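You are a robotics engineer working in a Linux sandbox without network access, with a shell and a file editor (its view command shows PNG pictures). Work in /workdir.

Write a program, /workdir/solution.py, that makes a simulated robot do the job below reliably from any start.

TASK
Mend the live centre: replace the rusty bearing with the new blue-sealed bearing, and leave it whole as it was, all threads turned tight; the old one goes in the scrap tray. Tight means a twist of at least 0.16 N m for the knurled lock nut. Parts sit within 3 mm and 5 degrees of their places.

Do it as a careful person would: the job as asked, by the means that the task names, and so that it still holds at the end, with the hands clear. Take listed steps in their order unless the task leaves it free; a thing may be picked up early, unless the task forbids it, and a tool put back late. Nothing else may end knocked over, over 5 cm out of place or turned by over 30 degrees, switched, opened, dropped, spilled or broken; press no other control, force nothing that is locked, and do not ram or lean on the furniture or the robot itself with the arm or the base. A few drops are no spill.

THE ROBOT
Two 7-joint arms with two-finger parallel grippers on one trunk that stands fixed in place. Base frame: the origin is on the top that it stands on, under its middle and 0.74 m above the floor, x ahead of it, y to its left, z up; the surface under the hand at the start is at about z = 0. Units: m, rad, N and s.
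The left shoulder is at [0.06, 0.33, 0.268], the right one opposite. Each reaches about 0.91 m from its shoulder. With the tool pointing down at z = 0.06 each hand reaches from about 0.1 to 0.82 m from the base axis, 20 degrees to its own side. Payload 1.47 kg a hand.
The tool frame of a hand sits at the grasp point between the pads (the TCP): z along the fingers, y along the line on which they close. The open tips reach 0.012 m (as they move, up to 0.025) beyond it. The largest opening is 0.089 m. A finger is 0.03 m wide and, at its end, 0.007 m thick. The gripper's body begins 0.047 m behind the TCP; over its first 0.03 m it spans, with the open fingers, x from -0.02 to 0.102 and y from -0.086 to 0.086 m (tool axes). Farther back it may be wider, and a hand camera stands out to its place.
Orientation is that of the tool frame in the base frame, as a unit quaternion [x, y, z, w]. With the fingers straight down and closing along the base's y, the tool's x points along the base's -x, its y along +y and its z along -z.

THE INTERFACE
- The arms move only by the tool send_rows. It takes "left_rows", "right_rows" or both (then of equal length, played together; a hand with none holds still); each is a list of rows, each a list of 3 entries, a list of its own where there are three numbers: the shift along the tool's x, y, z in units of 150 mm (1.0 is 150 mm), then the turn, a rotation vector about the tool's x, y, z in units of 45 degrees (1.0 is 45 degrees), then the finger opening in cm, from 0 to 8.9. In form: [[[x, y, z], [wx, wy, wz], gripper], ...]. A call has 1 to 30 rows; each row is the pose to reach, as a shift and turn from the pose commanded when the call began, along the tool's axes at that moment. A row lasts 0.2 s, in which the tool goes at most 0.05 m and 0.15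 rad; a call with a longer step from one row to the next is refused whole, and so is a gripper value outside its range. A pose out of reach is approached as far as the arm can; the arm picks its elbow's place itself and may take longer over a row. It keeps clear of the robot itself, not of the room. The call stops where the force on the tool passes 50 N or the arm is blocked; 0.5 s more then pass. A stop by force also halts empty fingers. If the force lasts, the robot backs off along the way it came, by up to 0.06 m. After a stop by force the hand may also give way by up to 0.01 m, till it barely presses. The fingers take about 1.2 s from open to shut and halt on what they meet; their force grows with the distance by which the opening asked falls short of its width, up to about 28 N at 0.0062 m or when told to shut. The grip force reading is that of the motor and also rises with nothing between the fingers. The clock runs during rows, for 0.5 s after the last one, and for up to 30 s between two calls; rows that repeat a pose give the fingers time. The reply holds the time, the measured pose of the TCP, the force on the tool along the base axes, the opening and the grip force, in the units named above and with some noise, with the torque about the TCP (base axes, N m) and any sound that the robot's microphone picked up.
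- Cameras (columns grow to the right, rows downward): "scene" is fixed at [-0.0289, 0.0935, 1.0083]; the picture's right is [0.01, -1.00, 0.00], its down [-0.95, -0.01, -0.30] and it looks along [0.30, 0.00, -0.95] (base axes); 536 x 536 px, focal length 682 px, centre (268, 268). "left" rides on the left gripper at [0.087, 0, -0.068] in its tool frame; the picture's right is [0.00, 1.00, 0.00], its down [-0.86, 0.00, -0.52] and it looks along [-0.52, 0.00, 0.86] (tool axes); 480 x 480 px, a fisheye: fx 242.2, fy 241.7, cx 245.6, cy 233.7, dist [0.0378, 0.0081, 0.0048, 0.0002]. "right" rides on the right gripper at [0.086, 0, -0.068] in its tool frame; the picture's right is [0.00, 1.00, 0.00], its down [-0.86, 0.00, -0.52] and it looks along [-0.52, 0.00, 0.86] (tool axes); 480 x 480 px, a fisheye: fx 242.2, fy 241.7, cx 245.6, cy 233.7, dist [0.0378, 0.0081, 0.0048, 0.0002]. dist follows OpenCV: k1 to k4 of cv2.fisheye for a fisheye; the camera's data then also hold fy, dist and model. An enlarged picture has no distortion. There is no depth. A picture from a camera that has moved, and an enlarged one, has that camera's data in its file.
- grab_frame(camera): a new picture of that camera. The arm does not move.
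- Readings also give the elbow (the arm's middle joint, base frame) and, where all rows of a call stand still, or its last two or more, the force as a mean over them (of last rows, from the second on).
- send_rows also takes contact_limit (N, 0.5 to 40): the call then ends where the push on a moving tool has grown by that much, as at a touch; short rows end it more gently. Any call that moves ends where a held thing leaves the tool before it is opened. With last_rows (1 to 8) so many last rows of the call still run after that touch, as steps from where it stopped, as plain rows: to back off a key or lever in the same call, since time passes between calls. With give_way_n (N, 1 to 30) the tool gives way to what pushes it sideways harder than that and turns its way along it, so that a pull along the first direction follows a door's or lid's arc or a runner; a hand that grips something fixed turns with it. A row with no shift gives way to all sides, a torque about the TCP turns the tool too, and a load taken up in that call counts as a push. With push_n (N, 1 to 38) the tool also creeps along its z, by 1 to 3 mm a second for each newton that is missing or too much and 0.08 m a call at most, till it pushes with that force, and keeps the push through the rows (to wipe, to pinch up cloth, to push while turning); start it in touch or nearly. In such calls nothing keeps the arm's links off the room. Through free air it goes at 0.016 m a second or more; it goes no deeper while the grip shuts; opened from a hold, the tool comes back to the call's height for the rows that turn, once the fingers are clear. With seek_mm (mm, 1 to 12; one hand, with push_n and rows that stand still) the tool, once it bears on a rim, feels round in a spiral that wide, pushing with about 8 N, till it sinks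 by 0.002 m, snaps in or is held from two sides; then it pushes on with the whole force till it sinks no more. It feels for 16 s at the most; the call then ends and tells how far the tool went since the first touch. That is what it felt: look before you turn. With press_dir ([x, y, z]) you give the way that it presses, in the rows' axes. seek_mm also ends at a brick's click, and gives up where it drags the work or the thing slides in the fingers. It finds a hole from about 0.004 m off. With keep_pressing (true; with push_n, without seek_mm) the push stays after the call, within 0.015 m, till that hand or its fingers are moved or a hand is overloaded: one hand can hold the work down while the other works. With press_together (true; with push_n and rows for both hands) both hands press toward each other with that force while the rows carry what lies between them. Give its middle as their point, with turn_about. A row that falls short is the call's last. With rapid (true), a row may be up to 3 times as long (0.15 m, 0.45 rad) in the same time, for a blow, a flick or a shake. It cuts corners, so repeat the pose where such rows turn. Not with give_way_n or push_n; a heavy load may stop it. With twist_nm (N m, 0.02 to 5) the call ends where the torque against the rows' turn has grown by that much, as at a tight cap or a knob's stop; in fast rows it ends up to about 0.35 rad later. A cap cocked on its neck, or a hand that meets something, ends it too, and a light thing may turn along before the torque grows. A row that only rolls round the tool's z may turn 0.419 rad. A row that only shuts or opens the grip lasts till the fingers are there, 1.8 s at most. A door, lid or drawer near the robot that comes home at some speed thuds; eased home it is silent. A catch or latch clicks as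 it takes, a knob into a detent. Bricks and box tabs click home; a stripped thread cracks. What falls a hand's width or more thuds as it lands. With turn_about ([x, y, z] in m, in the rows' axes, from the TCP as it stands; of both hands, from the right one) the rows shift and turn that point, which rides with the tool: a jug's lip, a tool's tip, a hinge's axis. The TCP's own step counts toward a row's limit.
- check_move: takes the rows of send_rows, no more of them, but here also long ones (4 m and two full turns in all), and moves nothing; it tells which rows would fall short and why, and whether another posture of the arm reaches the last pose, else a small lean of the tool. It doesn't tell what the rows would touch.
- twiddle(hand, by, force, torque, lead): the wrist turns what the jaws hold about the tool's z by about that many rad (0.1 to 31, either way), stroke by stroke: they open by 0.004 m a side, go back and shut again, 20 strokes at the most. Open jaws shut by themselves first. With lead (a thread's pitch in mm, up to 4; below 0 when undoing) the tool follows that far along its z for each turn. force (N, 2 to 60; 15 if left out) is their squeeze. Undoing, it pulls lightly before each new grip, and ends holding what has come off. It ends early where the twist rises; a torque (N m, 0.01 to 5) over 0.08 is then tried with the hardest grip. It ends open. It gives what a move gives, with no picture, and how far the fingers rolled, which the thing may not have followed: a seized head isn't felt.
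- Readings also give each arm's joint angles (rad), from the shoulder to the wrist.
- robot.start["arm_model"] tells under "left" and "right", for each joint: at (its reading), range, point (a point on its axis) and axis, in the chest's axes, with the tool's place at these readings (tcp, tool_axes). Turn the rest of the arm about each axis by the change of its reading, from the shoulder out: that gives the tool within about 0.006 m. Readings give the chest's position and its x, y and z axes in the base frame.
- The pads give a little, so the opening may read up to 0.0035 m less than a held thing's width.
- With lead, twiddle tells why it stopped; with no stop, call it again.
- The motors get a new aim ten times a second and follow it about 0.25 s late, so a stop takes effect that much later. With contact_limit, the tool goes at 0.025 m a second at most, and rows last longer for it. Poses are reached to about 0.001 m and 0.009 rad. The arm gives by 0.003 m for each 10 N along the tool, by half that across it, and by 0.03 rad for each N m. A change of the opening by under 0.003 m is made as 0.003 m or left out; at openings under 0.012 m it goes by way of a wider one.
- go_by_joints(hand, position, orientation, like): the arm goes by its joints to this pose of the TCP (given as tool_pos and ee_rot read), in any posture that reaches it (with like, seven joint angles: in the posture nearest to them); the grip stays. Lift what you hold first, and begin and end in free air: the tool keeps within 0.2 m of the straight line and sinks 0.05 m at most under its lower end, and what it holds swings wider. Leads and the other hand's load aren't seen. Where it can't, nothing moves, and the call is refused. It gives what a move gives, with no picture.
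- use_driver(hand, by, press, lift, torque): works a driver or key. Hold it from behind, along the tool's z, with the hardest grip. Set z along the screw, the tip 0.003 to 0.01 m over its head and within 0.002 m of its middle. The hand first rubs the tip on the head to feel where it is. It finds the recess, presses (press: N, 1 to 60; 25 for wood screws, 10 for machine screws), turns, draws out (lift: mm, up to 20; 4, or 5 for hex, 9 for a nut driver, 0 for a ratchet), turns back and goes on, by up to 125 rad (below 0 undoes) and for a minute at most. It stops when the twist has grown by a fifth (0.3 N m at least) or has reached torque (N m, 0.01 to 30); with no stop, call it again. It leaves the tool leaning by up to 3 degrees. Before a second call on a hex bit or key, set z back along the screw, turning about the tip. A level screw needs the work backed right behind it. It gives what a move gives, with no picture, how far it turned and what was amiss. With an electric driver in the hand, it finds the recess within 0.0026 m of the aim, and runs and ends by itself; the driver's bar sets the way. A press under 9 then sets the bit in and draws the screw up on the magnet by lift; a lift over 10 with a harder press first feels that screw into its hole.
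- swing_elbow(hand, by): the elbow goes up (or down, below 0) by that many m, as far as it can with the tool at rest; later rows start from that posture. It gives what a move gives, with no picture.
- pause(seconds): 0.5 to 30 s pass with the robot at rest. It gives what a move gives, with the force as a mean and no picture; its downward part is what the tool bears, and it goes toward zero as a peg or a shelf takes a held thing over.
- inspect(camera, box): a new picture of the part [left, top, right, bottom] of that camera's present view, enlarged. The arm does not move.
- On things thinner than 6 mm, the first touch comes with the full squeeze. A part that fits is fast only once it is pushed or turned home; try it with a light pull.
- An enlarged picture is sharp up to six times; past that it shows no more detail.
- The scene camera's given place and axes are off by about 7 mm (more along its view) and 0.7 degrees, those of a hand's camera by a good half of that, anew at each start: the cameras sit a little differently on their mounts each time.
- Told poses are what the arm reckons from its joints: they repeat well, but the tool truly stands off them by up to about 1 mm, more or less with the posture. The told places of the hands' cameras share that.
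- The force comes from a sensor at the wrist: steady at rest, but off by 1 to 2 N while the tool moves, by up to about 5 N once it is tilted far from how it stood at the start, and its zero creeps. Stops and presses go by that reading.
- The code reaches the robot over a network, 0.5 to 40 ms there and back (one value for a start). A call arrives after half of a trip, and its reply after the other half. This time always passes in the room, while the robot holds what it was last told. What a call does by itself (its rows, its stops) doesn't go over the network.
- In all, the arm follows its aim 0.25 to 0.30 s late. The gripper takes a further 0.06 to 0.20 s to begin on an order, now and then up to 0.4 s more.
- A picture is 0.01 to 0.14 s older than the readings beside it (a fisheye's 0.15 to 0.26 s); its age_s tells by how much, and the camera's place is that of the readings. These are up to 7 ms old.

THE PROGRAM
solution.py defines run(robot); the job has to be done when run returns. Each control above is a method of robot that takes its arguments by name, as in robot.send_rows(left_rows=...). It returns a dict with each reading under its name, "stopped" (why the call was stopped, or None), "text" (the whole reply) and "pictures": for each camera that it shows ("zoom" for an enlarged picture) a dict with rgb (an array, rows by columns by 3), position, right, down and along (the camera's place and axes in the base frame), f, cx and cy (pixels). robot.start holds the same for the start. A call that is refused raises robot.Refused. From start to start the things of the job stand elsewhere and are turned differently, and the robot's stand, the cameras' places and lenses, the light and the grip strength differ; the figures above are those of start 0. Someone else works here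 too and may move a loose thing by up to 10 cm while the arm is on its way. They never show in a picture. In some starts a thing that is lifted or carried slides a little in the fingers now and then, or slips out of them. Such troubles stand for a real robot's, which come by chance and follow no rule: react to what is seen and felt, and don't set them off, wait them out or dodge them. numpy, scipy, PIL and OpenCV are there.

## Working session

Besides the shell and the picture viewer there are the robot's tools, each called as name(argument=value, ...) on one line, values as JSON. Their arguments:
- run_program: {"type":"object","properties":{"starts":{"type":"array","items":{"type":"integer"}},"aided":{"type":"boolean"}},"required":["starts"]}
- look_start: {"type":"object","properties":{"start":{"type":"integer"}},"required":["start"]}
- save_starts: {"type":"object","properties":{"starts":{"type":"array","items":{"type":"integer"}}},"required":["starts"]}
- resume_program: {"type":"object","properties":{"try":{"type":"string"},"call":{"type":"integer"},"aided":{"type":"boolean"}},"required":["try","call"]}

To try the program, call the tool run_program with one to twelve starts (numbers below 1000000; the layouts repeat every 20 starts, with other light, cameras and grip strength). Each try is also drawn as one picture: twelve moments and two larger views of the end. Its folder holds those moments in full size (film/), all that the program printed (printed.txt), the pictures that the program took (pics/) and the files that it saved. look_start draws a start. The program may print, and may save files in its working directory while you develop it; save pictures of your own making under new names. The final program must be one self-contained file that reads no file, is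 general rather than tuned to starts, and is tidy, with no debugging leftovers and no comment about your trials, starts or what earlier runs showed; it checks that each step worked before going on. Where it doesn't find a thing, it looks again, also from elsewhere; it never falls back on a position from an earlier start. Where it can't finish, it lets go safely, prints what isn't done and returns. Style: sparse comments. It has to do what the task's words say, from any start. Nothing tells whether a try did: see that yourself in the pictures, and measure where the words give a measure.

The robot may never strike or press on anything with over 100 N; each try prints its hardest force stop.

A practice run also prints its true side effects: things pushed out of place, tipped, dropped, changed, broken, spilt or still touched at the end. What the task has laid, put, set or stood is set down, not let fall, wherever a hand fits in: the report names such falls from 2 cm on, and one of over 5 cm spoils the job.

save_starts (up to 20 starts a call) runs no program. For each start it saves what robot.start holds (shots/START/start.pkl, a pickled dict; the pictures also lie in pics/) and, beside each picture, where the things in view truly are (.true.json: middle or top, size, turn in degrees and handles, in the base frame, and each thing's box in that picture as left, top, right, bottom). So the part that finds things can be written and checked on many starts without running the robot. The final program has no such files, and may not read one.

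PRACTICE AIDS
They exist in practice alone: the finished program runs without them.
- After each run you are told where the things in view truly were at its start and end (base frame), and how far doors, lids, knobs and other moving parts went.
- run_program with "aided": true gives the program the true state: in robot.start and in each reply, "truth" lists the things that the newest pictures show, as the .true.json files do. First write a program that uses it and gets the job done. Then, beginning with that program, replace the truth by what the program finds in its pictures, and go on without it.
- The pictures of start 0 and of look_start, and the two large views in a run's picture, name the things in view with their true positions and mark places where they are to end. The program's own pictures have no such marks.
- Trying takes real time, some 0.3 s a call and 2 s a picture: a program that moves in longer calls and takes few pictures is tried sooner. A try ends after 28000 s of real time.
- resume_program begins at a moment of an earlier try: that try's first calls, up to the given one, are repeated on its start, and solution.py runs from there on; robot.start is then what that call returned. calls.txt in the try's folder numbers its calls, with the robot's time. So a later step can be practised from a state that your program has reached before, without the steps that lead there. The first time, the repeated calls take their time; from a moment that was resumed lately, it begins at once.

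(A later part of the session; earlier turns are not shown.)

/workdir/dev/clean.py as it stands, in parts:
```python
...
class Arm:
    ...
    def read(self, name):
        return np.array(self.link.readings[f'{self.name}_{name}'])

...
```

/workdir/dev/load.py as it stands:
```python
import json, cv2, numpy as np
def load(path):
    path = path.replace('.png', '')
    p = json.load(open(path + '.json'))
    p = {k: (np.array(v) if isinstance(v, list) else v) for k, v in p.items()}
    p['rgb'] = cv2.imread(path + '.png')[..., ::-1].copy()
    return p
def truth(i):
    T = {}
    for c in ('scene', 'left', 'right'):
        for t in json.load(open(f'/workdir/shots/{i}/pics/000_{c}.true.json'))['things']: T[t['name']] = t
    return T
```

```bash
cd /workdir; ls runs/008_start14 runs/008_start14/film; grep -n ">>" runs/008_start14/printed.txt; awk '/>> fit_on blue/,0' runs/008_start14/printed.txt | cut -c1-210 | head -150
```

```text
runs/008_start14:
calls.txt
film
film.png
pics
printed.txt
room.png
solution.py
state_100.pkl
state_107.pkl
state_114.pkl
state_123.pkl
state_132.pkl
state_139.pkl
state_148.pkl
state_159.pkl
state_172.pkl
state_181.pkl
state_192.pkl
state_199.pkl
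state_210.pkl
state_219.pkl
state_230.pkl
state_288.pkl
state_298.pkl
state_30.pkl
state_37.pkl
state_46.pkl

runs/008_start14/film:
00_0s.png
01_22s.png
02_51s.png
03_81s.png
04_107s.png
05_134s.png
06_171s.png
07_213s.png
08_265s.png
09_333s.png
10_410s.png
11_500s.png
24:>> pull_off cone head t=33 #30
32:>> park cone head t=51 #37
42:>> unscrew  t=67 #46
98:>> park lock nut t=184 #100
106:>> pull_off red bearing t=193 #107
114:>> park red bearing t=203 #114
124:>> pull_off spacer t=216 #123
134:>> park spacer t=229 #132
142:>> pull_off rusty bearing t=238 #139
152:>> scrap rusty bearing t=252 #148
164:>> pick_up blue bearing t=264 #159
178:>> fit_on blue bearing t=280 #172
188:>> pick_up spacer t=294 #181
200:>> fit_on spacer t=307 #192
208:>> pick_up red bearing t=318 #199
220:>> fit_on red bearing t=330 #210
230:>> pick_up lock nut t=341 #219
242:>> fit_on lock nut t=353 #230
243:>> screw_on  t=353 #230
302:>> pick_up cone head t=464 #288
313:>> fit_on cone head t=481 #298
>> fit_on blue bearing t=280 #172
      #173 280.9 go_b p=[0.0448, 0.1419, 0.2003] yaw=-135 tilt=0.1 F=[0.1, 0.0, -1.0] Tz=0.000 w=0.0420  
      #174 282.5 go_b p=[0.1426, -0.0562, 0.2001] yaw=180 tilt=0.1 F=[0.3, -0.3, -1.1] Tz=-0.010 w=0.0420  
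      #175 283.6 go_b p=[0.142, -0.0555, 0.1398] yaw=-180 tilt=0.1 F=[0.1, -0.2, -0.5] Tz=-0.010 w=0.0420  
   hover right [ 0.1421 -0.0558  0.1395] strain 0.00 q [ 1.272 -0.525  0.007  2.796  0.007  0.871 -1.869]
   PEEK  blue bearing true-expected (tool axes, mm) [ 1.  -0.5  0.3] tilt 0 z [0.112, 0.124] @284
      #178 284.6 send1 p=[0.142, -0.0556, 0.1399] yaw=-180 tilt=0.1 F=[0.4, -0.1, -0.7] Tz=-0.010 w=0.0420  
      #179 290.8 send27 p=[0.1423, -0.0552, 0.0636] yaw=-180 tilt=0.2 F=[0.2, 0.2, 0.5] Tz=0.010 w=0.0420 {'contact_limit': 6} stopped in row 27 (right hand): the force on the tool change
      #180 292.1 send2 p=[0.1423, -0.0552, 0.0635] yaw=-180 tilt=0.2 F=[-0.1, 0.1, 0.0] Tz=0.000 w=0.0559  
      #181 293.9 send6 p=[0.1419, -0.0559, 0.1399] yaw=-180 tilt=0.2 F=[0.3, -0.2, -0.4] Tz=-0.010 w=0.0559  
>> pick_up spacer t=294 #181
      #182 295.2 send1 p=[0.1419, -0.0559, 0.1398] yaw=-180 tilt=0.1 F=[0.0, 0.0, -0.3] Tz=-0.010 w=0.0532  
      #183 296.2 go_b p=[0.1428, -0.056, 0.2002] yaw=-180 tilt=0.2 F=[0.1, 0.1, -0.3] Tz=0.000 w=0.0532  
      #184 297.8 go_b p=[0.2936, -0.1714, 0.1999] yaw=135 tilt=0.1 F=[0.1, -0.3, -0.2] Tz=-0.010 w=0.0532  
      #185 298.8 go_b p=[0.2936, -0.1713, 0.1414] yaw=135 tilt=0.3 F=[0.3, -0.3, -0.2] Tz=0.010 w=0.0532  
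   hover right [ 0.2935 -0.1715  0.141 ] strain 0.00 q [ 0.607 -0.548 -0.009  2.806 -0.01   0.881 -1.749]
   spot spacer True est [ 0.2935 -0.1728  0.    ] true [0.292, -0.172, 0.009] tilt 0 z [0.0, 0.018] @299 err [ 1.5 -0.8  0. ]
   pinpoint spacer 0.9951395307268415 est [ 0.2933 -0.1722  0.    ] true [0.292, -0.172, 0.009] tilt 0 z [0.0, 0.018] @299 err [ 1.3 -0.2  0. ]
      #189 300.3 send3 p=[0.2926, -0.1724, 0.0585] yaw=135 tilt=0.3 F=[0.2, 0.1, -0.2] Tz=0.000 w=0.0532  
      #190 302.8 send10 p=[0.293, -0.1719, 0.0291] yaw=135 tilt=0.2 F=[0.1, -0.3, 0.0] Tz=-0.010 w=0.0532 {'contact_limit': 5} 
      #191 304.6 send2 p=[0.293, -0.1719, 0.0292] yaw=135 tilt=0.2 F=[0.5, 0.2, 0.1] Tz=-0.010 w=0.0299  
      #192 306.8 send8 p=[0.2928, -0.1724, 0.141] yaw=135 tilt=0.2 F=[0.7, -0.3, -0.9] Tz=-0.010 w=0.0299  
>> fit_on spacer t=307 #192
      #193 308.3 go_b p=[0.1419, -0.0552, 0.1407] yaw=158 tilt=0.2 F=[0.4, -0.5, -0.7] Tz=-0.010 w=0.0299  
   hover right [ 0.1421 -0.0558  0.141 ] strain 0.00 q [ 1.269 -0.524  0.012  2.791  0.009  0.878 -1.478]
   PEEK  spacer true-expected (tool axes, mm) [ 0.5 -1.   0.7] tilt 0 z [0.111, 0.129] @308
      #196 309.4 send1 p=[0.1423, -0.0555, 0.1406] yaw=158 tilt=0.2 F=[0.2, -0.4, -0.6] Tz=0.000 w=0.0299  
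      #197 314.7 send23 p=[0.1422, -0.0554, 0.0773] yaw=158 tilt=0.2 F=[0.1, -0.1, 0.5] Tz=0.010 w=0.0299 {'contact_limit': 6} stopped in row 23 (right hand): the force on the tool change
      #198 316.3 send2 p=[0.1421, -0.0554, 0.0772] yaw=158 tilt=0.2 F=[0.2, 0.1, 0.0] Tz=0.000 w=0.0440  
      #199 317.8 send5 p=[0.142, -0.0561, 0.1411] yaw=158 tilt=0.1 F=[0.6, -0.1, -0.4] Tz=0.000 w=0.0440  
>> pick_up red bearing t=318 #199
      #200 319.0 send1 p=[0.1419, -0.0561, 0.141] yaw=158 tilt=0.1 F=[0.2, -0.1, -0.4] Tz=-0.010 w=0.0592  
      #201 320.0 go_b p=[0.142, -0.0558, 0.2002] yaw=158 tilt=0.1 F=[0.4, -0.3, -0.5] Tz=-0.010 w=0.0592  
      #202 321.6 go_b p=[-0.0295, 0.167, 0.1995] yaw=180 tilt=0.4 F=[0.5, 0.4, -0.4] Tz=-0.010 w=0.0592  
      #203 322.6 go_b p=[-0.0288, 0.1664, 0.1393] yaw=180 tilt=0.2 F=[0.6, -0.2, -0.6] Tz=0.010 w=0.0592  
   hover right [-0.0285  0.1664  0.1395] strain 2.03 q [ 1.691  0.218  0.059  2.039 -0.017  0.887 -1.377]
   spot red bearing True est [-0.0273  0.1664  0.    ] true [-0.03, 0.165, 0.006] tilt 0 z [0.0, 0.011] @323 err [ 2.7  1.4 -0.5]
   pinpoint red bearing 0.9791666666666666 est [-0.0277  0.1661  0.    ] true [-0.03, 0.165, 0.006] tilt 0 z [0.0, 0.011] @323 err [ 2.3  1.1 -0.5]
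      #207 324.1 send3 p=[-0.0281, 0.1665, 0.051] yaw=180 tilt=0.1 F=[0.8, -0.2, 0.2] Tz=-0.010 w=0.0592  
      #208 326.3 send8 p=[-0.028, 0.1665, 0.0271] yaw=180 tilt=0.1 F=[0.4, 0.2, 0.2] Tz=0.000 w=0.0592 {'contact_limit': 5} 
      #209 327.8 send2 p=[-0.028, 0.1665, 0.0275] yaw=180 tilt=0.2 F=[0.3, 0.0, 0.3] Tz=0.000 w=0.0348  
      #210 330.0 send8 p=[-0.0279, 0.1663, 0.1404] yaw=180 tilt=0.2 F=[0.8, -0.1, -0.4] Tz=0.000 w=0.0348  
>> fit_on red bearing t=330 #210
      #211 330.9 go_b p=[-0.028, 0.1657, 0.1703] yaw=180 tilt=0.1 F=[0.2, 0.1, -0.5] Tz=-0.010 w=0.0348  
      #212 332.6 go_b p=[0.1421, -0.0563, 0.1699] yaw=180 tilt=0.3 F=[0.4, 0.4, -0.1] Tz=0.000 w=0.0348  
      #213 333.5 go_b p=[0.1424, -0.0554, 0.1396] yaw=180 tilt=0.3 F=[0.3, -0.1, -0.8] Tz=0.010 w=0.0348  
   hover right [ 0.1421 -0.0558  0.1395] strain 0.00 q [ 1.271 -0.52   0.007  2.793  0.009  0.873 -1.871]
   PEEK  red bearing true-expected (tool axes, mm) [ 2.3 -1.6 -0.4] tilt 0 z [0.112, 0.123] @334
      #216 334.6 send1 p=[0.1423, -0.0559, 0.1399] yaw=180 tilt=0.3 F=[0.3, 0.0, -0.5] Tz=0.000 w=0.0348  
      #217 338.8 send17 p=[0.1426, -0.0558, 0.0933] yaw=180 tilt=0.0 F=[0.9, -0.6, 0.2] Tz=0.000 w=0.0348 {'contact_limit': 6} stopped in row 17 (right hand): the force on the tool change
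      #218 339.9 send2 p=[0.1426, -0.0558, 0.0933] yaw=180 tilt=0.0 F=[0.6, -0.3, -0.4] Tz=-0.010 w=0.0488  
      #219 341.3 send4 p=[0.1424, -0.0559, 0.1399] yaw=180 tilt=0.1 F=[0.4, 0.0, -0.2] Tz=-0.010 w=0.0488  
>> pick_up lock nut t=341 #219
      #220 342.3 send1 p=[0.1422, -0.0559, 0.1398] yaw=180 tilt=0.0 F=[0.5, 0.2, -0.5] Tz=-0.010 w=0.0541  
      #221 343.2 go_b p=[0.1422, -0.0553, 0.1702] yaw=180 tilt=0.1 F=[0.3, 0.2, -0.3] Tz=-0.020 w=0.0541  
      #222 344.5 go_b p=[0.2458, -0.1353, 0.1701] yaw=-180 tilt=0.2 F=[0.8, 0.2, -0.2] Tz=-0.020 w=0.0541  
      #223 345.4 go_b p=[0.2451, -0.1351, 0.14] yaw=180 tilt=0.0 F=[0.1, 0.4, -0.6] Tz=0.010 w=0.0541  
   hover right [ 0.2454 -0.1352  0.1395] strain 0.00 q [ 0.826 -0.607 -0.016  2.848 -0.012  0.901 -2.321]
   spot lock nut True est [ 0.2444 -0.1347  0.    ] true [0.244, -0.135, 0.007] tilt 0 z [0.0, 0.013] @345 err [ 0.4  0.3 -0.5]
   pinpoint lock nut 0.776565920922064 est [ 0.2451 -0.1352  0.    ] true [0.244, -0.135, 0.007] tilt 0 z [0.0, 0.013] @345 err [ 1.1 -0.2 -0.5]
      #227 346.9 send3 p=[0.2448, -0.1352, 0.0528] yaw=180 tilt=0.1 F=[0.6, 0.0, -0.4] Tz=-0.010 w=0.0541  
      #228 349.2 send9 p=[0.2452, -0.1349, 0.0276] yaw=180 tilt=0.1 F=[0.6, 0.6, -0.2] Tz=0.000 w=0.0541 {'contact_limit': 5} 
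      #229 351.0 send2 p=[0.2452, -0.135, 0.0275] yaw=180 tilt=0.1 F=[0.2, 0.4, -0.3] Tz=0.000 w=0.0292  
      #230 353.2 send8 p=[0.245, -0.1355, 0.1402] yaw=180 tilt=0.2 F=[0.3, 0.1, -0.9] Tz=-0.010 w=0.0292  
>> fit_on lock nut t=353 #230
>> screw_on  t=353 #230
      #231 354.6 go_b p=[0.1417, -0.0558, 0.1397] yaw=-135 tilt=0.1 F=[0.6, -0.3, -1.1] Tz=-0.020 w=0.0292  
   hover right [ 0.1421 -0.0558  0.1395] strain 0.00 q [ 1.288 -0.525 -0.007  2.796 -0.005  0.873 -2.646]
   PEEK  lock nut true-expected (tool axes, mm) [0.6 0.4 0.7] tilt 0 z [0.112, 0.125] @355
      #234 355.7 send1 p=[0.1417, -0.0558, 0.1395] yaw=-135 tilt=0.1 F=[0.6, 0.1, -1.0] Tz=-0.020 w=0.0292  
      #235 358.2 send10 p=[0.1423, -0.0558, 0.116] yaw=-135 tilt=0.1 F=[0.5, -0.2, 0.2] Tz=-0.010 w=0.0292 {'contact_limit': 4} stopped in row 10 (right hand): the force on the tool change
      #236 364.4 send26 p=[0.1421, -0.0558, 0.1153] yaw=82 tilt=0.1 F=[0.1, 0.2, -0.2] Tz=0.050 w=0.0292 {'twist_nm': 0.12} 
      #237 366.8 send8 p=[0.1421, -0.0562, 0.1154] yaw=-135 tilt=0.2 F=[0.5, 0.0, -0.4] Tz=0.000 w=0.0417  
      #238 368.1 send1 p=[0.1421, -0.0561, 0.1155] yaw=-135 tilt=0.2 F=[0.3, 0.3, -0.5] Tz=0.000 w=0.0296  
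      #239 369.9 send6 p=[0.1421, -0.0557, 0.1149] yaw=82 tilt=0.0 F=[0.9, 0.2, -0.1] Tz=0.010 w=0.0296 {'twist_nm': 0.12} 
      #240 372.2 send8 p=[0.142, -0.056, 0.1143] yaw=-135 tilt=0.1 F=[0.2, 0.1, -0.3] Tz=0.000 w=0.0420  
      #241 373.6 send1 p=[0.1421, -0.0559, 0.1144] yaw=-135 tilt=0.1 F=[0.5, -0.2, -0.1] Tz=0.000 w=0.0299  
      #242 375.4 send6 p=[0.1422, -0.0557, 0.1138] yaw=82 tilt=0.1 F=[0.6, -0.2, -0.3] Tz=-0.010 w=0.0299 {'twist_nm': 0.12} 
      #243 377.9 send8 p=[0.1422, -0.0562, 0.114] yaw=-135 tilt=0.2 F=[0.3, 0.1, -0.2] Tz=0.000 w=0.0411  
      #244 379.3 send1 p=[0.1421, -0.056, 0.1141] yaw=-135 tilt=0.3 F=[-0.1, 0.6, 0.2] Tz=0.000 w=0.0296  
      #245 381.1 send6 p=[0.142, -0.0557, 0.1135] yaw=82 tilt=0.1 F=[0.6, 0.1, -0.2] Tz=0.040 w=0.0296 {'twist_nm': 0.12} 
      #246 383.4 send8 p=[0.1422, -0.0559, 0.1127] yaw=-135 tilt=0.2 F=[0.6, 0.0, -0.2] Tz=-0.010 w=0.0417  
      #247 384.8 send1 p=[0.1422, -0.0558, 0.1128] yaw=-135 tilt=0.2 F=[0.5, -0.2, 0.0] Tz=-0.010 w=0.0287  
      #248 386.9 send6 p=[0.1422, -0.0557, 0.1122] yaw=81 tilt=0.3 F=[0.4, 0.0, -0.1] Tz=0.030 w=0.0287 {'twist_nm': 0.12} 
      #249 389.5 send8 p=[0.1421, -0.0558, 0.1123] yaw=-135 tilt=0.1 F=[1.0, -0.1, -0.2] Tz=0.000 w=0.0411  
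      #250 390.9 send1 p=[0.1422, -0.0557, 0.1125] yaw=-135 tilt=0.1 F=[1.3, -0.1, 0.2] Tz=0.010 w=0.0296  
      #251 393.0 send6 p=[0.1422, -0.0556, 0.1118] yaw=82 tilt=0.1 F=[0.4, -0.2, -0.1] Tz=0.010 w=0.0296 {'twist_nm': 0.12} 
      #252 395.6 send8 p=[0.1421, -0.0557, 0.1117] yaw=-135 tilt=0.3 F=[0.6, 0.0, 0.4] Tz=-0.010 w=0.0417  
      #253 397.0 send1 p=[0.1421, -0.0558, 0.1117] yaw=-135 tilt=0.3 F=[0.2, 0.4, 0.2] Tz=0.000 w=0.0299  
      #254 398.7 send6 p=[0.142, -0.0557, 0.111] yaw=82 tilt=0.2 F=[1.0, 0.3, 0.0] Tz=0.010 w=0.0299 {'twist_nm': 0.12} 
      #255 401.3 send8 p=[0.1419, -0.0559, 0.111] yaw=-135 tilt=0.2 F=[0.4, -0.1, -0.4] Tz=0.010 w=0.0411  
      #256 402.7 send1 p=[0.142, -0.056, 0.111] yaw=-135 tilt=0.1 F=[1.4, -0.4, -0.3] Tz=0.010 w=0.0299  
      #257 404.4 send6 p=[0.1421, -0.0557, 0.1106] yaw=82 tilt=0.2 F=[0.1, -0.2, -0.2] Tz=0.020 w=0.0299 {'twist_nm': 0.12} 
      #258 407.0 send8 p=[0.1418, -0.0559, 0.1106] yaw=-135 tilt=0.2 F=[0.7, -0.1, -0.3] Tz=0.000 w=0.0420  
      #259 408.1 send1 p=[0.1419, -0.056, 0.1106] yaw=-135 tilt=0.2 F=[1.2, -0.7, -0.1] Tz=-0.010 w=0.0292  
      #260 410.3 send6 p=[0.1421, -0.0553, 0.11] yaw=81 tilt=0.2 F=[0.5, -0.3, -0.6] Tz=0.030 w=0.0292 {'twist_nm': 0.12} 
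      #261 412.9 send8 p=[0.142, -0.0556, 0.1097] yaw=-135 tilt=0.3 F=[0.5, 0.0, -0.7] Tz=0.000 w=0.0417  
      #262 414.2 send1 p=[0.1421, -0.0556, 0.1098] yaw=-135 tilt=0.3 F=[1.2, -0.4, -0.2] Tz=0.010 w=0.0292  
      #263 416.0 send6 p=[0.142, -0.0559, 0.109] yaw=82 tilt=0.2 F=[0.6, -0.5, -0.4] Tz=0.010 w=0.0292 {'twist_nm': 0.12} 
      #264 418.6 send8 p=[0.1418, -0.0561, 0.1089] yaw=-135 tilt=0.2 F=[0.5, -0.3, -0.2] Tz=0.000 w=0.0417  
      #265 419.9 send1 p=[0.1418, -0.0561, 0.1089] yaw=-135 tilt=0.3 F=[0.1, 0.0, -0.2] Tz=0.010 w=0.0299  
      #266 422.1 send6 p=[0.1421, -0.0553, 0.1085] yaw=82 tilt=0.2 F=[1.1, -0.1, -0.3] Tz=-0.010 w=0.0299 {'twist_nm': 0.12} 
      #267 424.7 send8 p=[0.1421, -0.0558, 0.1083] yaw=-135 tilt=0.1 F=[0.6, -0.4, -0.4] Tz=-0.010 w=0.0420  
      #268 426.0 send1 p=[0.1421, -0.0558, 0.1083] yaw=-135 tilt=0.1 F=[0.4, 0.0, -0.3] Tz=-0.010 w=0.0299  
      #269 427.8 send6 p=[0.1422, -0.0556, 0.1074] yaw=82 tilt=0.2 F=[0.6, -0.2, -0.5] Tz=0.010 w=0.0299 {'twist_nm': 0.12} 
      #270 430.4 send8 p=[0.142, -0.0559, 0.1073] yaw=-135 tilt=0.3 F=[0.5, -0.2, -0.6] Tz=0.010 w=0.0411  
      #271 431.7 send1 p=[0.1421, -0.056, 0.1073] yaw=-135 tilt=0.2 F=[1.2, -0.7, -0.3] Tz=0.010 w=0.0296  
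      #272 433.9 send6 p=[0.1422, -0.0556, 0.1067] yaw=82 tilt=0.2 F=[1.2, -0.7, -0.6] Tz=0.040 w=0.0296 {'twist_nm': 0.12} 
      #273 436.2 send8 p=[0.142, -0.0556, 0.1066] yaw=-135 tilt=0.1 F=[0.7, -0.2, 0.0] Tz=0.000 w=0.0417  
      #274 437.4 send1 p=[0.1422, -0.0557, 0.1066] yaw=-135 tilt=0.1 F=[1.7, -1.1, -0.4] Tz=0.000 w=0.0287  
      #275 443.6 send26 p=[0.1423, -0.0557, 0.106] yaw=82 tilt=0.3 F=[0.6, -0.1, -0.5] Tz=0.010 w=0.0287 {'twist_nm': 0.12} 
      #276 446.1 send8 p=[0.142, -0.0562, 0.1058] yaw=-135 tilt=0.1 F=[0.6, -0.2, -0.6] Tz=0.010 w=0.0411  
      #277 447.5 send1 p=[0.142, -0.0561, 0.1058] yaw=-135 tilt=0.1 F=[0.2, 0.0, -0.5] Tz=0.010 w=0.0296  
      #278 453.2 send26 p=[0.1421, -0.0554, 0.1052] yaw=89 tilt=0.1 F=[-0.1, 0.1, -0.2] Tz=-0.080 w=0.0296 {'twist_nm': 0.12} stopped in row 26 (right hand): the torque grew by the amoun
      #279 454.2 send16 p=[0.1421, -0.0554, 0.1052] yaw=89 tilt=0.1 F=[0.3, -0.2, -0.7] Tz=-0.070 w=0.0292 {'twist_nm': 0.1} stopped in row 2 (right hand): the torque grew by the amount
      #280 455.3 send3 p=[0.1421, -0.0554, 0.1052] yaw=89 tilt=0.1 F=[0.5, -0.1, -0.6] Tz=-0.070 w=0.0292  
      #281 456.2 send16 p=[0.1421, -0.0554, 0.1052] yaw=88 tilt=0.1 F=[0.5, -0.2, -0.5] Tz=-0.070 w=0.0292 {'twist_nm': 0.1} stopped in row 3 (right hand): the torque grew by the amount
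      #282 457.4 send3 p=[0.1421, -0.0554, 0.1052] yaw=88 tilt=0.1 F=[0.5, 0.0, -0.3] Tz=-0.070 w=0.0292  
      #283 458.4 send16 p=[0.1421, -0.0554, 0.1052] yaw=88 tilt=0.3 F=[0.5, -0.1, -0.5] Tz=-0.070 w=0.0292 {'twist_nm': 0.1} stopped in row 3 (right hand): the torque grew by the amount
      #284 459.5 send3 p=[0.1421, -0.0554, 0.1052] yaw=88 tilt=0.3 F=[0.5, -0.1, -0.6] Tz=-0.060 w=0.0292  
      #285 460.4 send16 p=[0.1421, -0.0554, 0.1052] yaw=87 tilt=0.3 F=[0.8, -0.2, -0.6] Tz=-0.060 w=0.0292 {'twist_nm': 0.1} stopped in row 3 (right hand): the torque grew by the amount
      #286 461.6 send3 p=[0.1421, -0.0554, 0.1052] yaw=87 tilt=0.3 F=[0.6, -0.1, -0.8] Tz=-0.050 w=0.0292  
      #287 463.0 send2 p=[0.1421, -0.0554, 0.1052] yaw=87 tilt=0.3 F=[1.0, -0.2, -0.7] Tz=0.000 w=0.0435  
      #288 464.1 send3 p=[0.1417, -0.0559, 0.1401] yaw=87 tilt=0.3 F=[0.6, 0.0, -0.8] Tz=-0.020 w=0.0435  
>> pick_up cone head t=464 #288
      #289 465.5 send1 p=[0.1417, -0.056, 0.1399] yaw=87 tilt=0.3 F=[0.4, 0.1, -0.9] Tz=-0.020 w=0.0757  
      #290 468.1 go_b p=[-0.0329, -0.1298, 0.1618] yaw=45 tilt=0.2 F=[0.5, -0.1, -0.8] Tz=0.000 w=0.0757  
   hover right [-0.033  -0.1291  0.162 ] strain 2.59 q [ 1.957 -0.904  0.051  2.932  0.044  1.108  1.176]
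   spot cone head True est [-0.033  -0.1291  0.    ] true [-0.033, -0.13, 0.044] tilt 0 z [0.0, 0.089] @468 err [-0.   0.9  0.5]
   pinpoint cone head 0.9022811344691686 est [-0.0341 -0.1284  0.    ] true [-0.033, -0.13, 0.044] tilt 0 z [0.0, 0.089] @468 err [-1.1  1.6  0.5]
      #294 469.2 send1 p=[-0.0334, -0.1289, 0.1507] yaw=45 tilt=0.1 F=[0.5, -0.1, -0.6] Tz=0.020 w=0.0757  
      #295 475.8 send30 p=[-0.0342, -0.1288, 0.0618] yaw=45 tilt=0.2 F=[1.0, -0.3, -0.5] Tz=0.010 w=0.0757 {'contact_limit': 5} 
      #296 477.1 send4 p=[-0.0341, -0.1287, 0.0498] yaw=45 tilt=0.1 F=[1.0, -0.3, -0.5] Tz=0.000 w=0.0757 {'contact_limit': 5} 
      #297 479.3 send2 p=[-0.0339, -0.1289, 0.0497] yaw=45 tilt=0.1 F=[0.4, -0.7, 0.4] Tz=0.010 w=0.0520  
      #298 481.4 send8 p=[-0.0341, -0.1293, 0.1624] yaw=45 tilt=0.1 F=[0.9, -0.3, -6.6] Tz=0.010 w=0.0520  
>> fit_on cone head t=481 #298
      #299 482.5 go_b p=[-0.0338, -0.1286, 0.2498] yaw=45 tilt=0.0 F=[0.6, 0.0, -6.7] Tz=0.000 w=0.0520  
      #300 486.7 go_b p=[0.1422, -0.056, 0.25] yaw=180 tilt=0.1 F=[0.6, 0.0, -6.5] Tz=0.000 w=0.0520  
      #301 487.8 go_b p=[0.1421, -0.0558, 0.1619] yaw=180 tilt=0.1 F=[0.8, -0.2, -6.6] Tz=0.010 w=0.0520  
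   hover right [ 0.1421 -0.0558  0.162 ] strain 0.00 q [ 1.269 -0.569  0.012  2.754  0.007  0.958 -1.862]
   PEEK  cone head true-expected (tool axes, mm) [ 1.1 -0.2  0.4] tilt 0 z [0.112, 0.201] @488
      #304 488.8 send1 p=[0.1421, -0.0556, 0.1621] yaw=180 tilt=0.1 F=[0.9, -0.3, -6.5] Tz=0.010 w=0.0520  
      #305 495.3 send28 p=[0.1418, -0.0561, 0.082] yaw=-180 tilt=0.2 F=[0.3, -0.2, -6.1] Tz=0.010 w=0.0520 {'contact_limit': 6} stopped in row 28 (right hand): the force on the tool change
      #306 496.7 send2 p=[0.1419, -0.0557, 0.0819] yaw=-180 tilt=0.1 F=[0.9, -0.2, -0.9] Tz=0.000 w=0.0656  
      #307 498.4 send6 p=[0.1417, -0.0558, 0.1619] yaw=-180 tilt=0.1 F=[0.6, -0.3, -0.9] Tz=-0.010 w=0.0656  
The live centre is mended.
      #308 499.8 send4 p=[0.142, -0.0562, 0.2203] yaw=-180 tilt=0.0 F=[0.5, 0.0, -0.9] Tz=0.000 w=0.0656  
```

```bash
cd /workdir; cut -c1-230 runs/009_start5/printed.txt | head -130
```

```text
idle [-0.241 -0.365 -0.007  1.667 -0.002  1.84   0.143]
      #156 268.3 go_b p=[0.2504, 0.0494, 0.2504] yaw=180 tilt=0.3 F=[0.4, 0.0, 0.2] Tz=0.000 w=0.0560  
21 yaw 45 z [ 0.28  0.28 -0.92] cost 0.0 0.0 wrist d 0.253 
     right hand would fall short: row 1 (row 1: the arm would meet the other arm; short by 0.082 m and 0.297 rad; no clear posture reaches the last pose from here; it does wit 
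     every row is in reach
28 yaw 68 z [ 0.08  0.18 -0.98] cost 0.0 0.0 wrist d 0.249 
     right hand would fall short: row 1 (row 1: the arm would meet the other arm; short by 0.068 m and 0.332 rad; no clear posture reaches the last pose from here; it does wit 
     right hand would fall short: row 1 (row 1: the arm would meet the other arm; short by 0.012 m and 0.052 rad; no clear posture reaches the last pose from here; it does wit
23 yaw 45 z [ 0.37  0.37 -0.85] cost 0.0 0.0 wrist d 0.254 
     right hand would fall short: row 1 (row 1: the arm would meet the other arm; short by 0.08 m and 0.332 rad; no clear posture reaches the last pose from here; it does with 
     every row is in reach
46 yaw 112 z [-0.08  0.18 -0.98] cost 0.0 0.0 wrist d 0.247 
     right hand would fall short: row 1 (row 1: the arm would meet the other arm; short by 0.048 m and 0.401 rad; no clear posture reaches the last pose from here; it does wit 
     every row is in reach
55 yaw 135 z [-0.14  0.14 -0.98] cost 0.0 0.0 wrist d 0.237 
     right hand would fall short: row 1 (row 1: joint 1 at its end (1 is at the shoulder); short by 0.079 m and 0.768 rad; no clear posture reaches the last pose from here; it 
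     right hand would fall short: row 1 (row 1: joint 7 at its end (1 is at the shoulder); short by 0.028 m and 0.209 rad; another posture of the arm reaches the last pose)
57 yaw 135 z [-0.28  0.28 -0.92] cost 0.0 0.0 wrist d 0.252 
     right hand would fall short: row 1 (row 1: joint 1, 7 at its end (1 is at the shoulder); short by 0.043 m and 0.419 rad; no clear posture reaches the last pose from here; 
     right hand would fall short: row 1 (row 1: joint 1 at its end (1 is at the shoulder); short by 0.089 m and 0.698 rad; another posture of the arm reaches the last pose)
59 yaw 135 z [-0.37  0.37 -0.85] cost 0.0 0.0 wrist d 0.261 
     right hand would fall short: row 1 (row 1: joint 1, 7 at its end (1 is at the shoulder); short by 0.028 m and 0.297 rad; no clear posture reaches the last pose from here; 
     right hand would fall short: row 1 (row 1: joint 1, 7 at its end (1 is at the shoulder); short by 0.036 m and 0.297 rad; another posture of the arm reaches the last pose)
98 yaw 225 z [ 0.46  0.46 -0.76] cost 0.1 0.0 wrist d 0.258 
     right hand would fall short: row 1 (row 1: the arm would meet the other arm; short by 0.071 m and 0.698 rad; no clear posture reaches the last pose from here; it does wit 
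     every row is in reach
92 yaw 225 z [ 0.14  0.14 -0.98] cost 0.3 0.0 wrist d 0.237 
     right hand would fall short: row 1 (row 1: the arm would meet the other arm; short by 0.104 m and 1.03 rad; no clear posture reaches the last pose from here; it does with 
     right hand would fall short: row 1 (row 1: the arm would meet the other arm; short by 0.029 m and 0.209 rad; no clear posture reaches the last pose from here; it does wit
19 yaw 45 z [ 0.14  0.14 -0.98] cost 0.3 0.0 wrist d 0.237 
     right hand would fall short: row 1 (row 1: the arm would meet the other arm; short by 0.081 m and 0.279 rad; no clear posture reaches the last pose from here; it does wit 
     right hand would fall short: row 1 (row 1: the arm would meet the other arm; short by 0.042 m and 0.105 rad; no clear posture reaches the last pose from here; it does wit
4 yaw 0 z [-0.39  0.   -0.92] cost 0.2 0.1 wrist d 0.215 
     right hand would fall short: row 1 (row 1: the arm would meet the other arm; short by 0.038 m and 0.07 rad; no clear posture reaches the last pose from here; it does with 
     every row is in reach
94 yaw 225 z [ 0.28  0.28 -0.92] cost 0.4 0.0 wrist d 0.253 
     right hand would fall short: row 1 (row 1: the arm would meet the other arm; short by 0.088 m and 0.855 rad; no clear posture reaches the last pose from here; it does wit 
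     every row is in reach
96 yaw 225 z [ 0.37  0.37 -0.85] cost 0.6 0.0 wrist d 0.254 
     right hand would fall short: row 1 (row 1: the arm would meet the other arm; short by 0.081 m and 0.82 rad; no clear posture reaches the last pose from here; it does with 
     every row is in reach
25 yaw 45 z [ 0.46  0.46 -0.76] cost 0.0 0.9 wrist d 0.258 
     right hand would fall short: row 1 (row 1: the arm would meet the other arm; short by 0.01 m and 0.035 rad; no clear posture reaches the last pose from here; it does with 
     every row is in reach
61 yaw 135 z [-0.46  0.46 -0.76] cost 0.0 1.1 wrist d 0.275 
     right hand would fall short: row 1 (row 1: joint 7 at its end (1 is at the shoulder); short by 0.029 m and 0.297 rad; another posture of the arm reaches the last pose) 
     right hand would fall short: row 1 (row 1: joint 7 at its end (1 is at the shoulder); short by 0.039 m and 0.314 rad; another posture of the arm reaches the last pose)
134 yaw 315 z [-0.46  0.46 -0.76] cost 1.0 0.2 wrist d 0.275 
     right hand would fall short: row 1 (row 1: the arm would meet the other arm; short by 0.05 m and 0.227 rad; no clear posture reaches the last pose from here; it does with 
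     every row is in reach
143 yaw 338 z [-0.6   0.25 -0.76] cost 0.4 1.0 wrist d 0.267 
     right hand would fall short: row 1 (row 1: the arm would meet the other arm; short by 0.044 m and 0.157 rad; no clear posture reaches the last pose from here; it does wit 
     every row is in reach
2 yaw 0 z [-0.2   0.   -0.98] cost 1.6 0.0 wrist d 0.208 
     right hand would fall short: row 1 (row 1: the arm would meet the other arm; short by 0.049 m and 0.035 rad; no clear posture reaches the last pose from here; it does wit 
     right hand would fall short: row 1 (row 1: the arm would meet the other arm; short by 0.019 m and 0.017 rad; no clear posture reaches the last pose from here; it does wit
17 yaw 22 z [-0.6  -0.25 -0.76] cost 1.3 0.5 wrist d 0.209 
     right hand would fall short: row 1 (row 1: the arm would meet the other arm; short by 0.025 m and 0.087 rad; no clear posture reaches the last pose from here; it does wit 
     right hand would fall short: row 1 (row 1: the arm would meet the robot's body; short by 0.022 m and 0.052 rad; no clear posture reaches the last pose from here; it does 
125 yaw 292 z [-0.25  0.6  -0.76] cost 2.0 0.0 wrist d 0.265 
     right hand would fall short: row 1 (row 1: the arm would meet the other arm; short by 0.049 m and 0.297 rad; no clear posture reaches the last pose from here; it does wit 
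     every row is in reach
85 yaw 202 z [ 0.36  0.15 -0.92] cost 2.6 0.0 wrist d 0.226 
     right hand would fall short: row 1 (row 1: the arm would meet the other arm; short by 0.051 m and 0.576 rad; no clear posture reaches the last pose from here; it does wit 
     every row is in reach
12 yaw 22 z [ 0.36  0.15 -0.92] cost 2.6 0.0 wrist d 0.226 
     right hand would fall short: row 1 (row 1: the arm would meet the other arm; short by 0.084 m and 0.192 rad; no clear posture reaches the last pose from here; it does wit 
     every row is in reach
88 yaw 202 z [-0.6  -0.25 -0.76] cost 1.3 1.4 wrist d 0.209 
     right hand would fall short: row 1 (row 1: the arm would meet the other arm; short by 0.076 m and 0.89 rad; no clear posture reaches the last pose from here; it does with 
     right hand would fall short: row 1 (row 1: the arm would meet the robot's body; short by 0.026 m and 0.227 rad; no clear posture reaches the last pose from here; it does 
6 yaw 0 z [-0.52  0.   -0.85] cost 0.1 2.6 wrist d 0.227 
     right hand would fall short: row 1 (row 1: the arm would meet the other arm; short by 0.04 m and 0.087 rad; no clear posture reaches the last pose from here; it does with 
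     every row is in reach
52 yaw 112 z [-0.25  0.6  -0.76] cost 0.0 2.9 wrist d 0.265 
     every row is in reach 
     every row is in reach
141 yaw 338 z [-0.48  0.2  -0.85] cost 3.0 0.1 wrist d 0.250 
     right hand would fall short: row 1 (row 1: the arm would meet the other arm; short by 0.06 m and 0.175 rad; no clear posture reaches the last pose from here; it does with 
     every row is in reach
15 yaw 22 z [-0.48 -0.2  -0.85] cost 3.2 0.0 wrist d 0.195 
     right hand would fall short: row 1 (row 1: the arm would meet the other arm; short by 0.034 m and 0.105 rad; no clear posture reaches the last pose from here; it does wit 
     right hand would fall short: row 1 (row 1: the arm would meet the robot's body; short by 0.022 m and 0.052 rad; no clear posture reaches the last pose from here; it does 
64 yaw 158 z [-0.18  0.08 -0.98] cost 0.0 3.6 wrist d 0.223 
     right hand would fall short: row 1 (row 1: joint 1, 7 at its end (1 is at the shoulder); short by 0.084 m and 0.96 rad; no clear posture reaches the last pose from here;  
     right hand would fall short: row 1 (row 1: joint 7 at its end (1 is at the shoulder); short by 0.072 m and 0.646 rad; no clear posture reaches the last pose from here; it
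86 yaw 202 z [-0.48 -0.2  -0.85] cost 3.2 0.7 wrist d 0.195 
     right hand would fall short: row 1 (row 1: the arm would meet the other arm; short by 0.075 m and 0.873 rad; no clear posture reaches the last pose from here; it does wit 
     right hand would fall short: row 1 (row 1: the arm would meet the robot's body; short by 0.023 m and 0.192 rad; no clear posture reaches the last pose from here; it does 
66 yaw 158 z [-0.36  0.15 -0.92] cost 0.0 4.0 wrist d 0.237 
     right hand would fall short: row 1 (row 1: joint 1, 7 at its end (1 is at the shoulder); short by 0.066 m and 0.768 rad; no clear posture reaches the last pose from here; 
     right hand would fall short: row 1 (row 1: joint 1 at its end (1 is at the shoulder); short by 0.093 m and 0.855 rad; another posture of the arm reaches the last pose)
68 yaw 158 z [-0.48  0.2  -0.85] cost 0.0 4.2 wrist d 0.250 
     right hand would fall short: row 1 (row 1: joint 1, 7 at its end (1 is at the shoulder); short by 0.06 m and 0.716 rad; no clear posture reaches the last pose from here;  
     right hand would fall short: row 1 (row 1: joint 1, 7 at its end (1 is at the shoulder); short by 0.081 m and 0.733 rad; another posture of the arm reaches the last pose)
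137 yaw 338 z [-0.18  0.08 -0.98] cost 4.2 0.0 wrist d 0.223 
     right hand would fall short: row 1 (row 1: the arm would meet the other arm; short by 0.071 m and 0.14 rad; no clear posture reaches the last pose from here; it does with 
     every row is in reach
101 yaw 248 z [ 0.08  0.18 -0.98] cost 4.3 0.0 wrist d 0.249 
     right hand would fall short: row 1 (row 1: the arm would meet the other arm; short by 0.117 m and 0.96 rad; no clear posture reaches the last pose from here; it does with 
     right hand would fall short: row 1 (row 1: the arm would meet the other arm; short by 0.007 m and 0.052 rad; no clear posture reaches the last pose from here; it does wit
70 yaw 158 z [-0.6   0.25 -0.76] cost 0.0 4.8 wrist d 0.267 
     right hand would fall short: row 1 (row 1: joint 1, 7 at its end (1 is at the shoulder); short by 0.059 m and 0.716 rad; another posture of the arm reaches the last pose) 
     right hand would fall short: row 1 (row 1: joint 7 at its end (1 is at the shoulder); short by 0.084 m and 0.785 rad; another posture of the arm reaches the last pose)
13 yaw 22 z [-0.36 -0.15 -0.92] cost 5.3 0.1 wrist d 0.188 
     right hand would fall short: row 1 (row 1: the arm would meet the other arm; short by 0.05 m and 0.122 rad; no clear posture reaches the last pose from here; it does with 
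     right hand would fall short: row 1 (row 1: the arm would meet the robot's body; short by 0.022 m and 0.035 rad; no clear posture reaches the last pose from here; it does 
27 yaw 68 z [ 0.  0. -1.] cost 3.8 1.9 wrist d 0.205 
     right hand would fall short: row 1 (row 1: the arm would meet the other arm; short by 0.08 m and 0.401 rad; no clear posture reaches the last pose from here; it does with 
     right hand would fall short: row 1 (row 1: the arm would meet the other arm; short by 0.061 m and 0.227 rad; no clear posture reaches the last pose from here; it does wit
139 yaw 338 z [-0.36  0.15 -0.92] cost 5.8 0.0 wrist d 0.237 
     right hand would fall short: row 1 (row 1: the arm would meet the other arm; short by 0.069 m and 0.157 rad; no clear posture reaches the last pose from here; it does wit 
     every row is in reach
54 yaw 135 z [ 0.  0. -1.] cost 4.2 1.9 wrist d 0.205 
     right hand would fall short: row 1 (row 1: the arm would meet the other arm; short by 0.068 m and 0.663 rad; no clear posture reaches the last pose from here) 
     right hand would fall short: row 1 (row 1: the arm would meet the other arm; short by 0.06 m and 0.471 rad; no clear posture reaches the last pose from here; it does with
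10 yaw 22 z [ 0.18  0.08 -0.98] cost 6.1 0.0 wrist d 0.220 
     right hand would fall short: row 1 (row 1: the arm would meet the other arm; short by 0.078 m and 0.14 rad; no clear posture reaches the last pose from here; it does with 
     right hand would fall short: row 1 (row 1: the arm would meet the other arm; short by 0.067 m and 0.105 rad; no clear posture reaches the last pose from here; it does wit
83 yaw 202 z [ 0.18  0.08 -0.98] cost 6.1 0.0 wrist d 0.220 
     right hand would fall short: row 1 (row 1: the arm would meet the other arm; short by 0.061 m and 0.698 rad; no clear posture reaches the last pose from here) 
     right hand would fall short: row 1 (row 1: the arm would meet the other arm; short by 0.049 m and 0.454 rad; no clear posture reaches the last pose from here; it does wit
```

```bash
cd /workdir; cat dev/t8.py; cat dev/lay.py; python3 - <<'E'
exec(open('dev/load.py').read())
for i in range(20):
    T=truth(i)
    g=lambda k:[np.round(t['centre'][:2],2).tolist() for n,t in T.items() if k in n and 'centre' in t]
    import pickle
    s=pickle.load(open(f'shots/{i}/start.pkl','rb'))
    sh=[np.round(np.add(s['chest position'],s['arm_model'][a]['point'][0]),2).tolist() for a in ('left','right')]
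    print(i,'cone',g('cone'),'blue',g('blue'),'tray',g('tray'),'leaf',g('leaflet'),sh)
E
```

```text
# dry run with a fake robot: planning only
import sys,pickle,time; sys.path.insert(0,'.')
exec(open('dev/clean.py').read())
np.set_printoptions(precision=3, suppress=True, linewidth=200)
class Done(Exception): pass
class R:
    class Refused(Exception): pass
    def go_by_joints(s,hand,position,orientation,like):
        print('   go',hand,np.array(position),np.array(like))
        return {'stopped':None,'text':'',hand+'_tool_pos':position,hand+'_ee_rot':orientation,hand+'_joint angles':like}
    def check_move(s,**k): return {'text':'every row is in reach'}
    def grab_frame(s,camera): return {'pictures':s.start['pictures']}
    def inspect(s,**k): return {'pictures':{'zoom':s.start['pictures']['left']}}
for i in map(int,sys.argv[1:]):
    r=R(); r.start=pickle.load(open(f'shots/{i}/start.pkl','rb'))
    j=Job(r); t=time.time()
    Job.calibrate=lambda s:[0 for v in s.tour(s.plate.base,np.arange(6)*np.pi/3,0.15,0.34)]
    Room.add_view2=Room.add_view
    print(i); j.survey(); print(j.arm.name,j.room.walls,time.time()-t)
import sys; sys.path.insert(0,'dev')
from load import *; import pickle
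np.set_printoptions(precision=3, suppress=True, linewidth=200)
for i in range(20):
    T=truth(i); s=pickle.load(open(f'shots/{i}/start.pkl','rb'))
    g=lambda n: np.array(T[n]['centre'][:2]) if n in T else None
    print(i,'plate',g('cone head'),T['cone head']['yaw'],'tray',g('scrap tray'),'new',g('blue-sealed bearing'),'leaf',g('leaflet'),T['leaflet']['yaw'],'L',np.array(s['left_tool_pos']),'R',np.array(s['right_tool_pos']))
print(s.keys()); print(s['pictures']['left'].keys()); print(s['text'])
import json; print(json.dumps(s['arm_model'])[:1500])
0 cone [[0.26, 0.16]] blue [[0.34, 0.22]] tray [[0.26, -0.14]] leaf [[0.52, 0.22]] [[0.06, 0.33, 0.27], [0.06, -0.33, 0.27]]
1 cone [[0.26, 0.16]] blue [[0.12, 0.2]] tray [[0.26, -0.14]] leaf [[0.5, 0.11]] [[0.06, 0.33, 0.27], [0.06, -0.33, 0.27]]
2 cone [[0.21, 0.51]] blue [[0.15, 0.62], [0.22, 0.04]] tray [[0.21, 0.21]] leaf [[0.41, 0.39]] [[0.06, 0.33, 0.27], [0.06, -0.33, 0.27]]
3 cone [[0.26, 0.16]] blue [[0.39, 0.16]] tray [[0.26, -0.14]] leaf [[0.58, 0.13]] [[0.06, 0.33, 0.27], [0.06, -0.33, 0.27]]
4 cone [[0.26, 0.16]] blue [[0.19, 0.21]] tray [[0.26, -0.14]] leaf [[0.55, 0.14]] [[0.06, 0.33, 0.27], [0.06, -0.33, 0.27]]
5 cone [[0.21, 0.01]] blue [[0.1, 0.2]] tray [[0.21, -0.29]] leaf [[0.51, 0.06]] [[0.06, 0.33, 0.27], [0.06, -0.33, 0.27]]
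6 cone [[0.21, 0.01]] blue [[0.3, 0.22]] tray [[0.21, -0.29]] leaf [[0.53, 0.03]] [[0.06, 0.33, 0.27], [0.06, -0.33, 0.27]]
7 cone [[0.21, 0.51]] blue [[0.04, 0.8], [0.22, 0.04]] tray [[0.21, 0.21]] leaf [[0.49, -0.18]] [[0.06, 0.33, 0.27], [0.06, -0.33, 0.27]]
8 cone [[0.21, -0.09]] blue [[0.16, 0.05], [0.22, -0.56]] tray [[0.21, -0.39]] leaf [[0.49, -0.78]] [[0.06, 0.33, 0.27], [0.06, -0.33, 0.27]]
9 cone [[0.21, 0.51]] blue [[0.03, 0.7], [0.22, 0.04]] tray [[0.21, 0.21]] leaf [[0.49, -0.18]] [[0.06, 0.33, 0.27], [0.06, -0.33, 0.27]]
10 cone [[0.21, 0.51]] blue [[0.17, 0.68], [0.22, 0.04]] tray [[0.21, 0.21]] leaf [[0.49, -0.18]] [[0.06, 0.33, 0.27], [0.06, -0.33, 0.27]]
11 cone [[0.26, 0.16]] blue [[0.3, 0.37]] tray [[0.26, -0.14]] leaf [[0.51, 0.04]] [[0.06, 0.33, 0.27], [0.06, -0.33, 0.27]]
12 cone [[0.21, -0.09]] blue [[0.19, 0.07], [0.22, -0.56]] tray [[0.21, -0.39]] leaf [[0.49, -0.78]] [[0.06, 0.33, 0.27], [0.06, -0.33, 0.27]]
13 cone [[0.26, 0.16]] blue [[0.34, 0.05]] tray [[0.26, -0.14]] leaf [[0.55, 0.17]] [[0.06, 0.33, 0.27], [0.06, -0.33, 0.27]]
14 cone [[0.14, -0.06]] blue [[0.04, 0.14], [0.48, -0.38]] tray [[0.35, -0.27]] leaf [[0.36, 0.02]] [[0.06, 0.33, 0.27], [0.06, -0.33, 0.27]]
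15 cone [[0.21, 0.51]] blue [[0.08, 0.73], [0.22, 0.04]] tray [[0.21, 0.21]] leaf [[0.49, -0.18]] [[0.06, 0.33, 0.27], [0.06, -0.33, 0.27]]
16 cone [[0.26, 0.16]] blue [[0.35, 0.3]] tray [[0.26, -0.14]] leaf [[0.52, 0.12]] [[0.06, 0.33, 0.27], [0.06, -0.33, 0.27]]
17 cone [[0.21, 0.51]] blue [[0.05, 0.66], [0.22, 0.04]] tray [] leaf [[0.49, -0.18]] [[0.06, 0.33, 0.27], [0.06, -0.33, 0.27]]
18 cone [[0.26, 0.16]] blue [[0.23, 0.4]] tray [[0.26, -0.14]] leaf [[0.52, 0.04]] [[0.06, 0.33, 0.27], [0.06, -0.33, 0.27]]
19 cone [[0.21, 0.51]] blue [[0.2, 0.75], [0.22, 0.04]] tray [[0.21, 0.21]] leaf [[0.49, -0.18]] [[0.06, 0.33, 0.27], [0.06, -0.33, 0.27]]
```

```bash
cd /workdir; for r in 007_start0 007_start7 008_start0 008_start8; do echo == $r; grep -n ">>\|Trying\|Giving\|mended" runs/$r/printed.txt | cut -c1-120 | tail -22; done
```

```text
== 007_start0
119:>> park spacer t=231 #117
128:Trying again: the spacer has slipped out.
129:>> recover spacer t=242 #124
132:>> pick_up spacer t=244 #126
151:>> park spacer t=263 #144
158:>> pull_off rusty bearing t=273 #150
168:>> scrap rusty bearing t=288 #159
179:>> pick_up blue bearing t=302 #169
190:Trying again: the blue bearing is not between the fingers.
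191:>> recover blue bearing t=314 #179
194:>> pick_up blue bearing t=319 #181
208:>> fit_on blue bearing t=330 #194
217:>> pick_up spacer t=345 #202
229:>> fit_on spacer t=360 #213
238:>> pick_up red bearing t=373 #221
250:>> fit_on red bearing t=386 #232
259:>> pick_up lock nut t=397 #240
271:>> fit_on lock nut t=412 #251
272:>> screw_on  t=412 #251
298:>> pick_up cone head t=469 #276
311:>> fit_on cone head t=490 #288
320:The live centre is mended.
== 007_start7
210:>> pick_up red bearing t=348 #198
222:>> fit_on red bearing t=363 #209
231:>> pick_up lock nut t=376 #217
243:>> fit_on lock nut t=393 #228
244:>> screw_on  t=393 #228
262:>> pick_up cone head t=432 #245
275:>> fit_on cone head t=451 #257
282:Trying again: the cone head does not go down to its seat.
283:>> recover cone head t=463 #263
285:>> fit_on cone head t=464 #264
292:Trying again: the cone head does not go down to its seat.
293:>> recover cone head t=474 #270
295:>> fit_on cone head t=476 #271
302:Trying again: the cone head does not go down to its seat.
303:>> recover cone head t=486 #277
305:>> fit_on cone head t=488 #278
312:Trying again: the cone head does not go down to its seat.
313:>> recover cone head t=498 #284
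315:>> fit_on cone head t=500 #285
322:Trying again: the cone head does not go down to its seat.
323:>> recover cone head t=510 #291
325:Giving up: the cone head could not be handled. Not done: fit the cone head.
== 008_start0
111:>> park red bearing t=193 #113
121:>> pull_off spacer t=205 #122
129:>> park spacer t=217 #129
137:>> pull_off rusty bearing t=228 #136
145:>> scrap rusty bearing t=239 #143
155:>> pick_up blue bearing t=250 #152
167:>> fit_on blue bearing t=269 #163
175:Trying again: the blue bearing does not go down to its seat.
176:>> recover blue bearing t=277 #170
178:>> fit_on blue bearing t=278 #171
186:Trying again: the blue bearing does not go down to its seat.
187:>> recover blue bearing t=287 #178
189:>> fit_on blue bearing t=288 #179
197:Trying again: the blue bearing does not go down to its seat.
198:>> recover blue bearing t=296 #186
200:>> fit_on blue bearing t=298 #187
208:Trying again: the blue bearing does not go down to its seat.
209:>> recover blue bearing t=306 #194
211:>> fit_on blue bearing t=307 #195
219:Trying again: the blue bearing does not go down to its seat.
220:>> recover blue bearing t=315 #202
222:Giving up: the blue bearing could not be handled. Not done: fit the blue bearing; fit the spacer; fit the red bearin
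== 008_start8
243:Trying again: the red bearing does not go down to its seat.
244:>> recover red bearing t=350 #227
246:>> fit_on red bearing t=351 #228
254:Trying again: the red bearing does not go down to its seat.
255:>> recover red bearing t=358 #235
257:>> fit_on red bearing t=359 #236
267:>> pick_up lock nut t=370 #245
299:Trying again: the lock nut does not stay in its place.
300:>> recover lock nut t=401 #276
303:>> pick_up lock nut t=403 #278
335:Trying again: the lock nut does not stay in its place.
336:>> recover lock nut t=435 #309
339:>> pick_up lock nut t=437 #311
371:Trying again: the lock nut does not stay in its place.
372:>> recover lock nut t=469 #342
375:>> pick_up lock nut t=472 #344
407:Trying again: the lock nut does not stay in its place.
408:>> recover lock nut t=504 #375
411:>> pick_up lock nut t=506 #377
443:Trying again: the lock nut does not stay in its place.
444:>> recover lock nut t=538 #408
447:Giving up: the lock nut could not be handled. Not done: fit the lock nut; fit the cone head.
```

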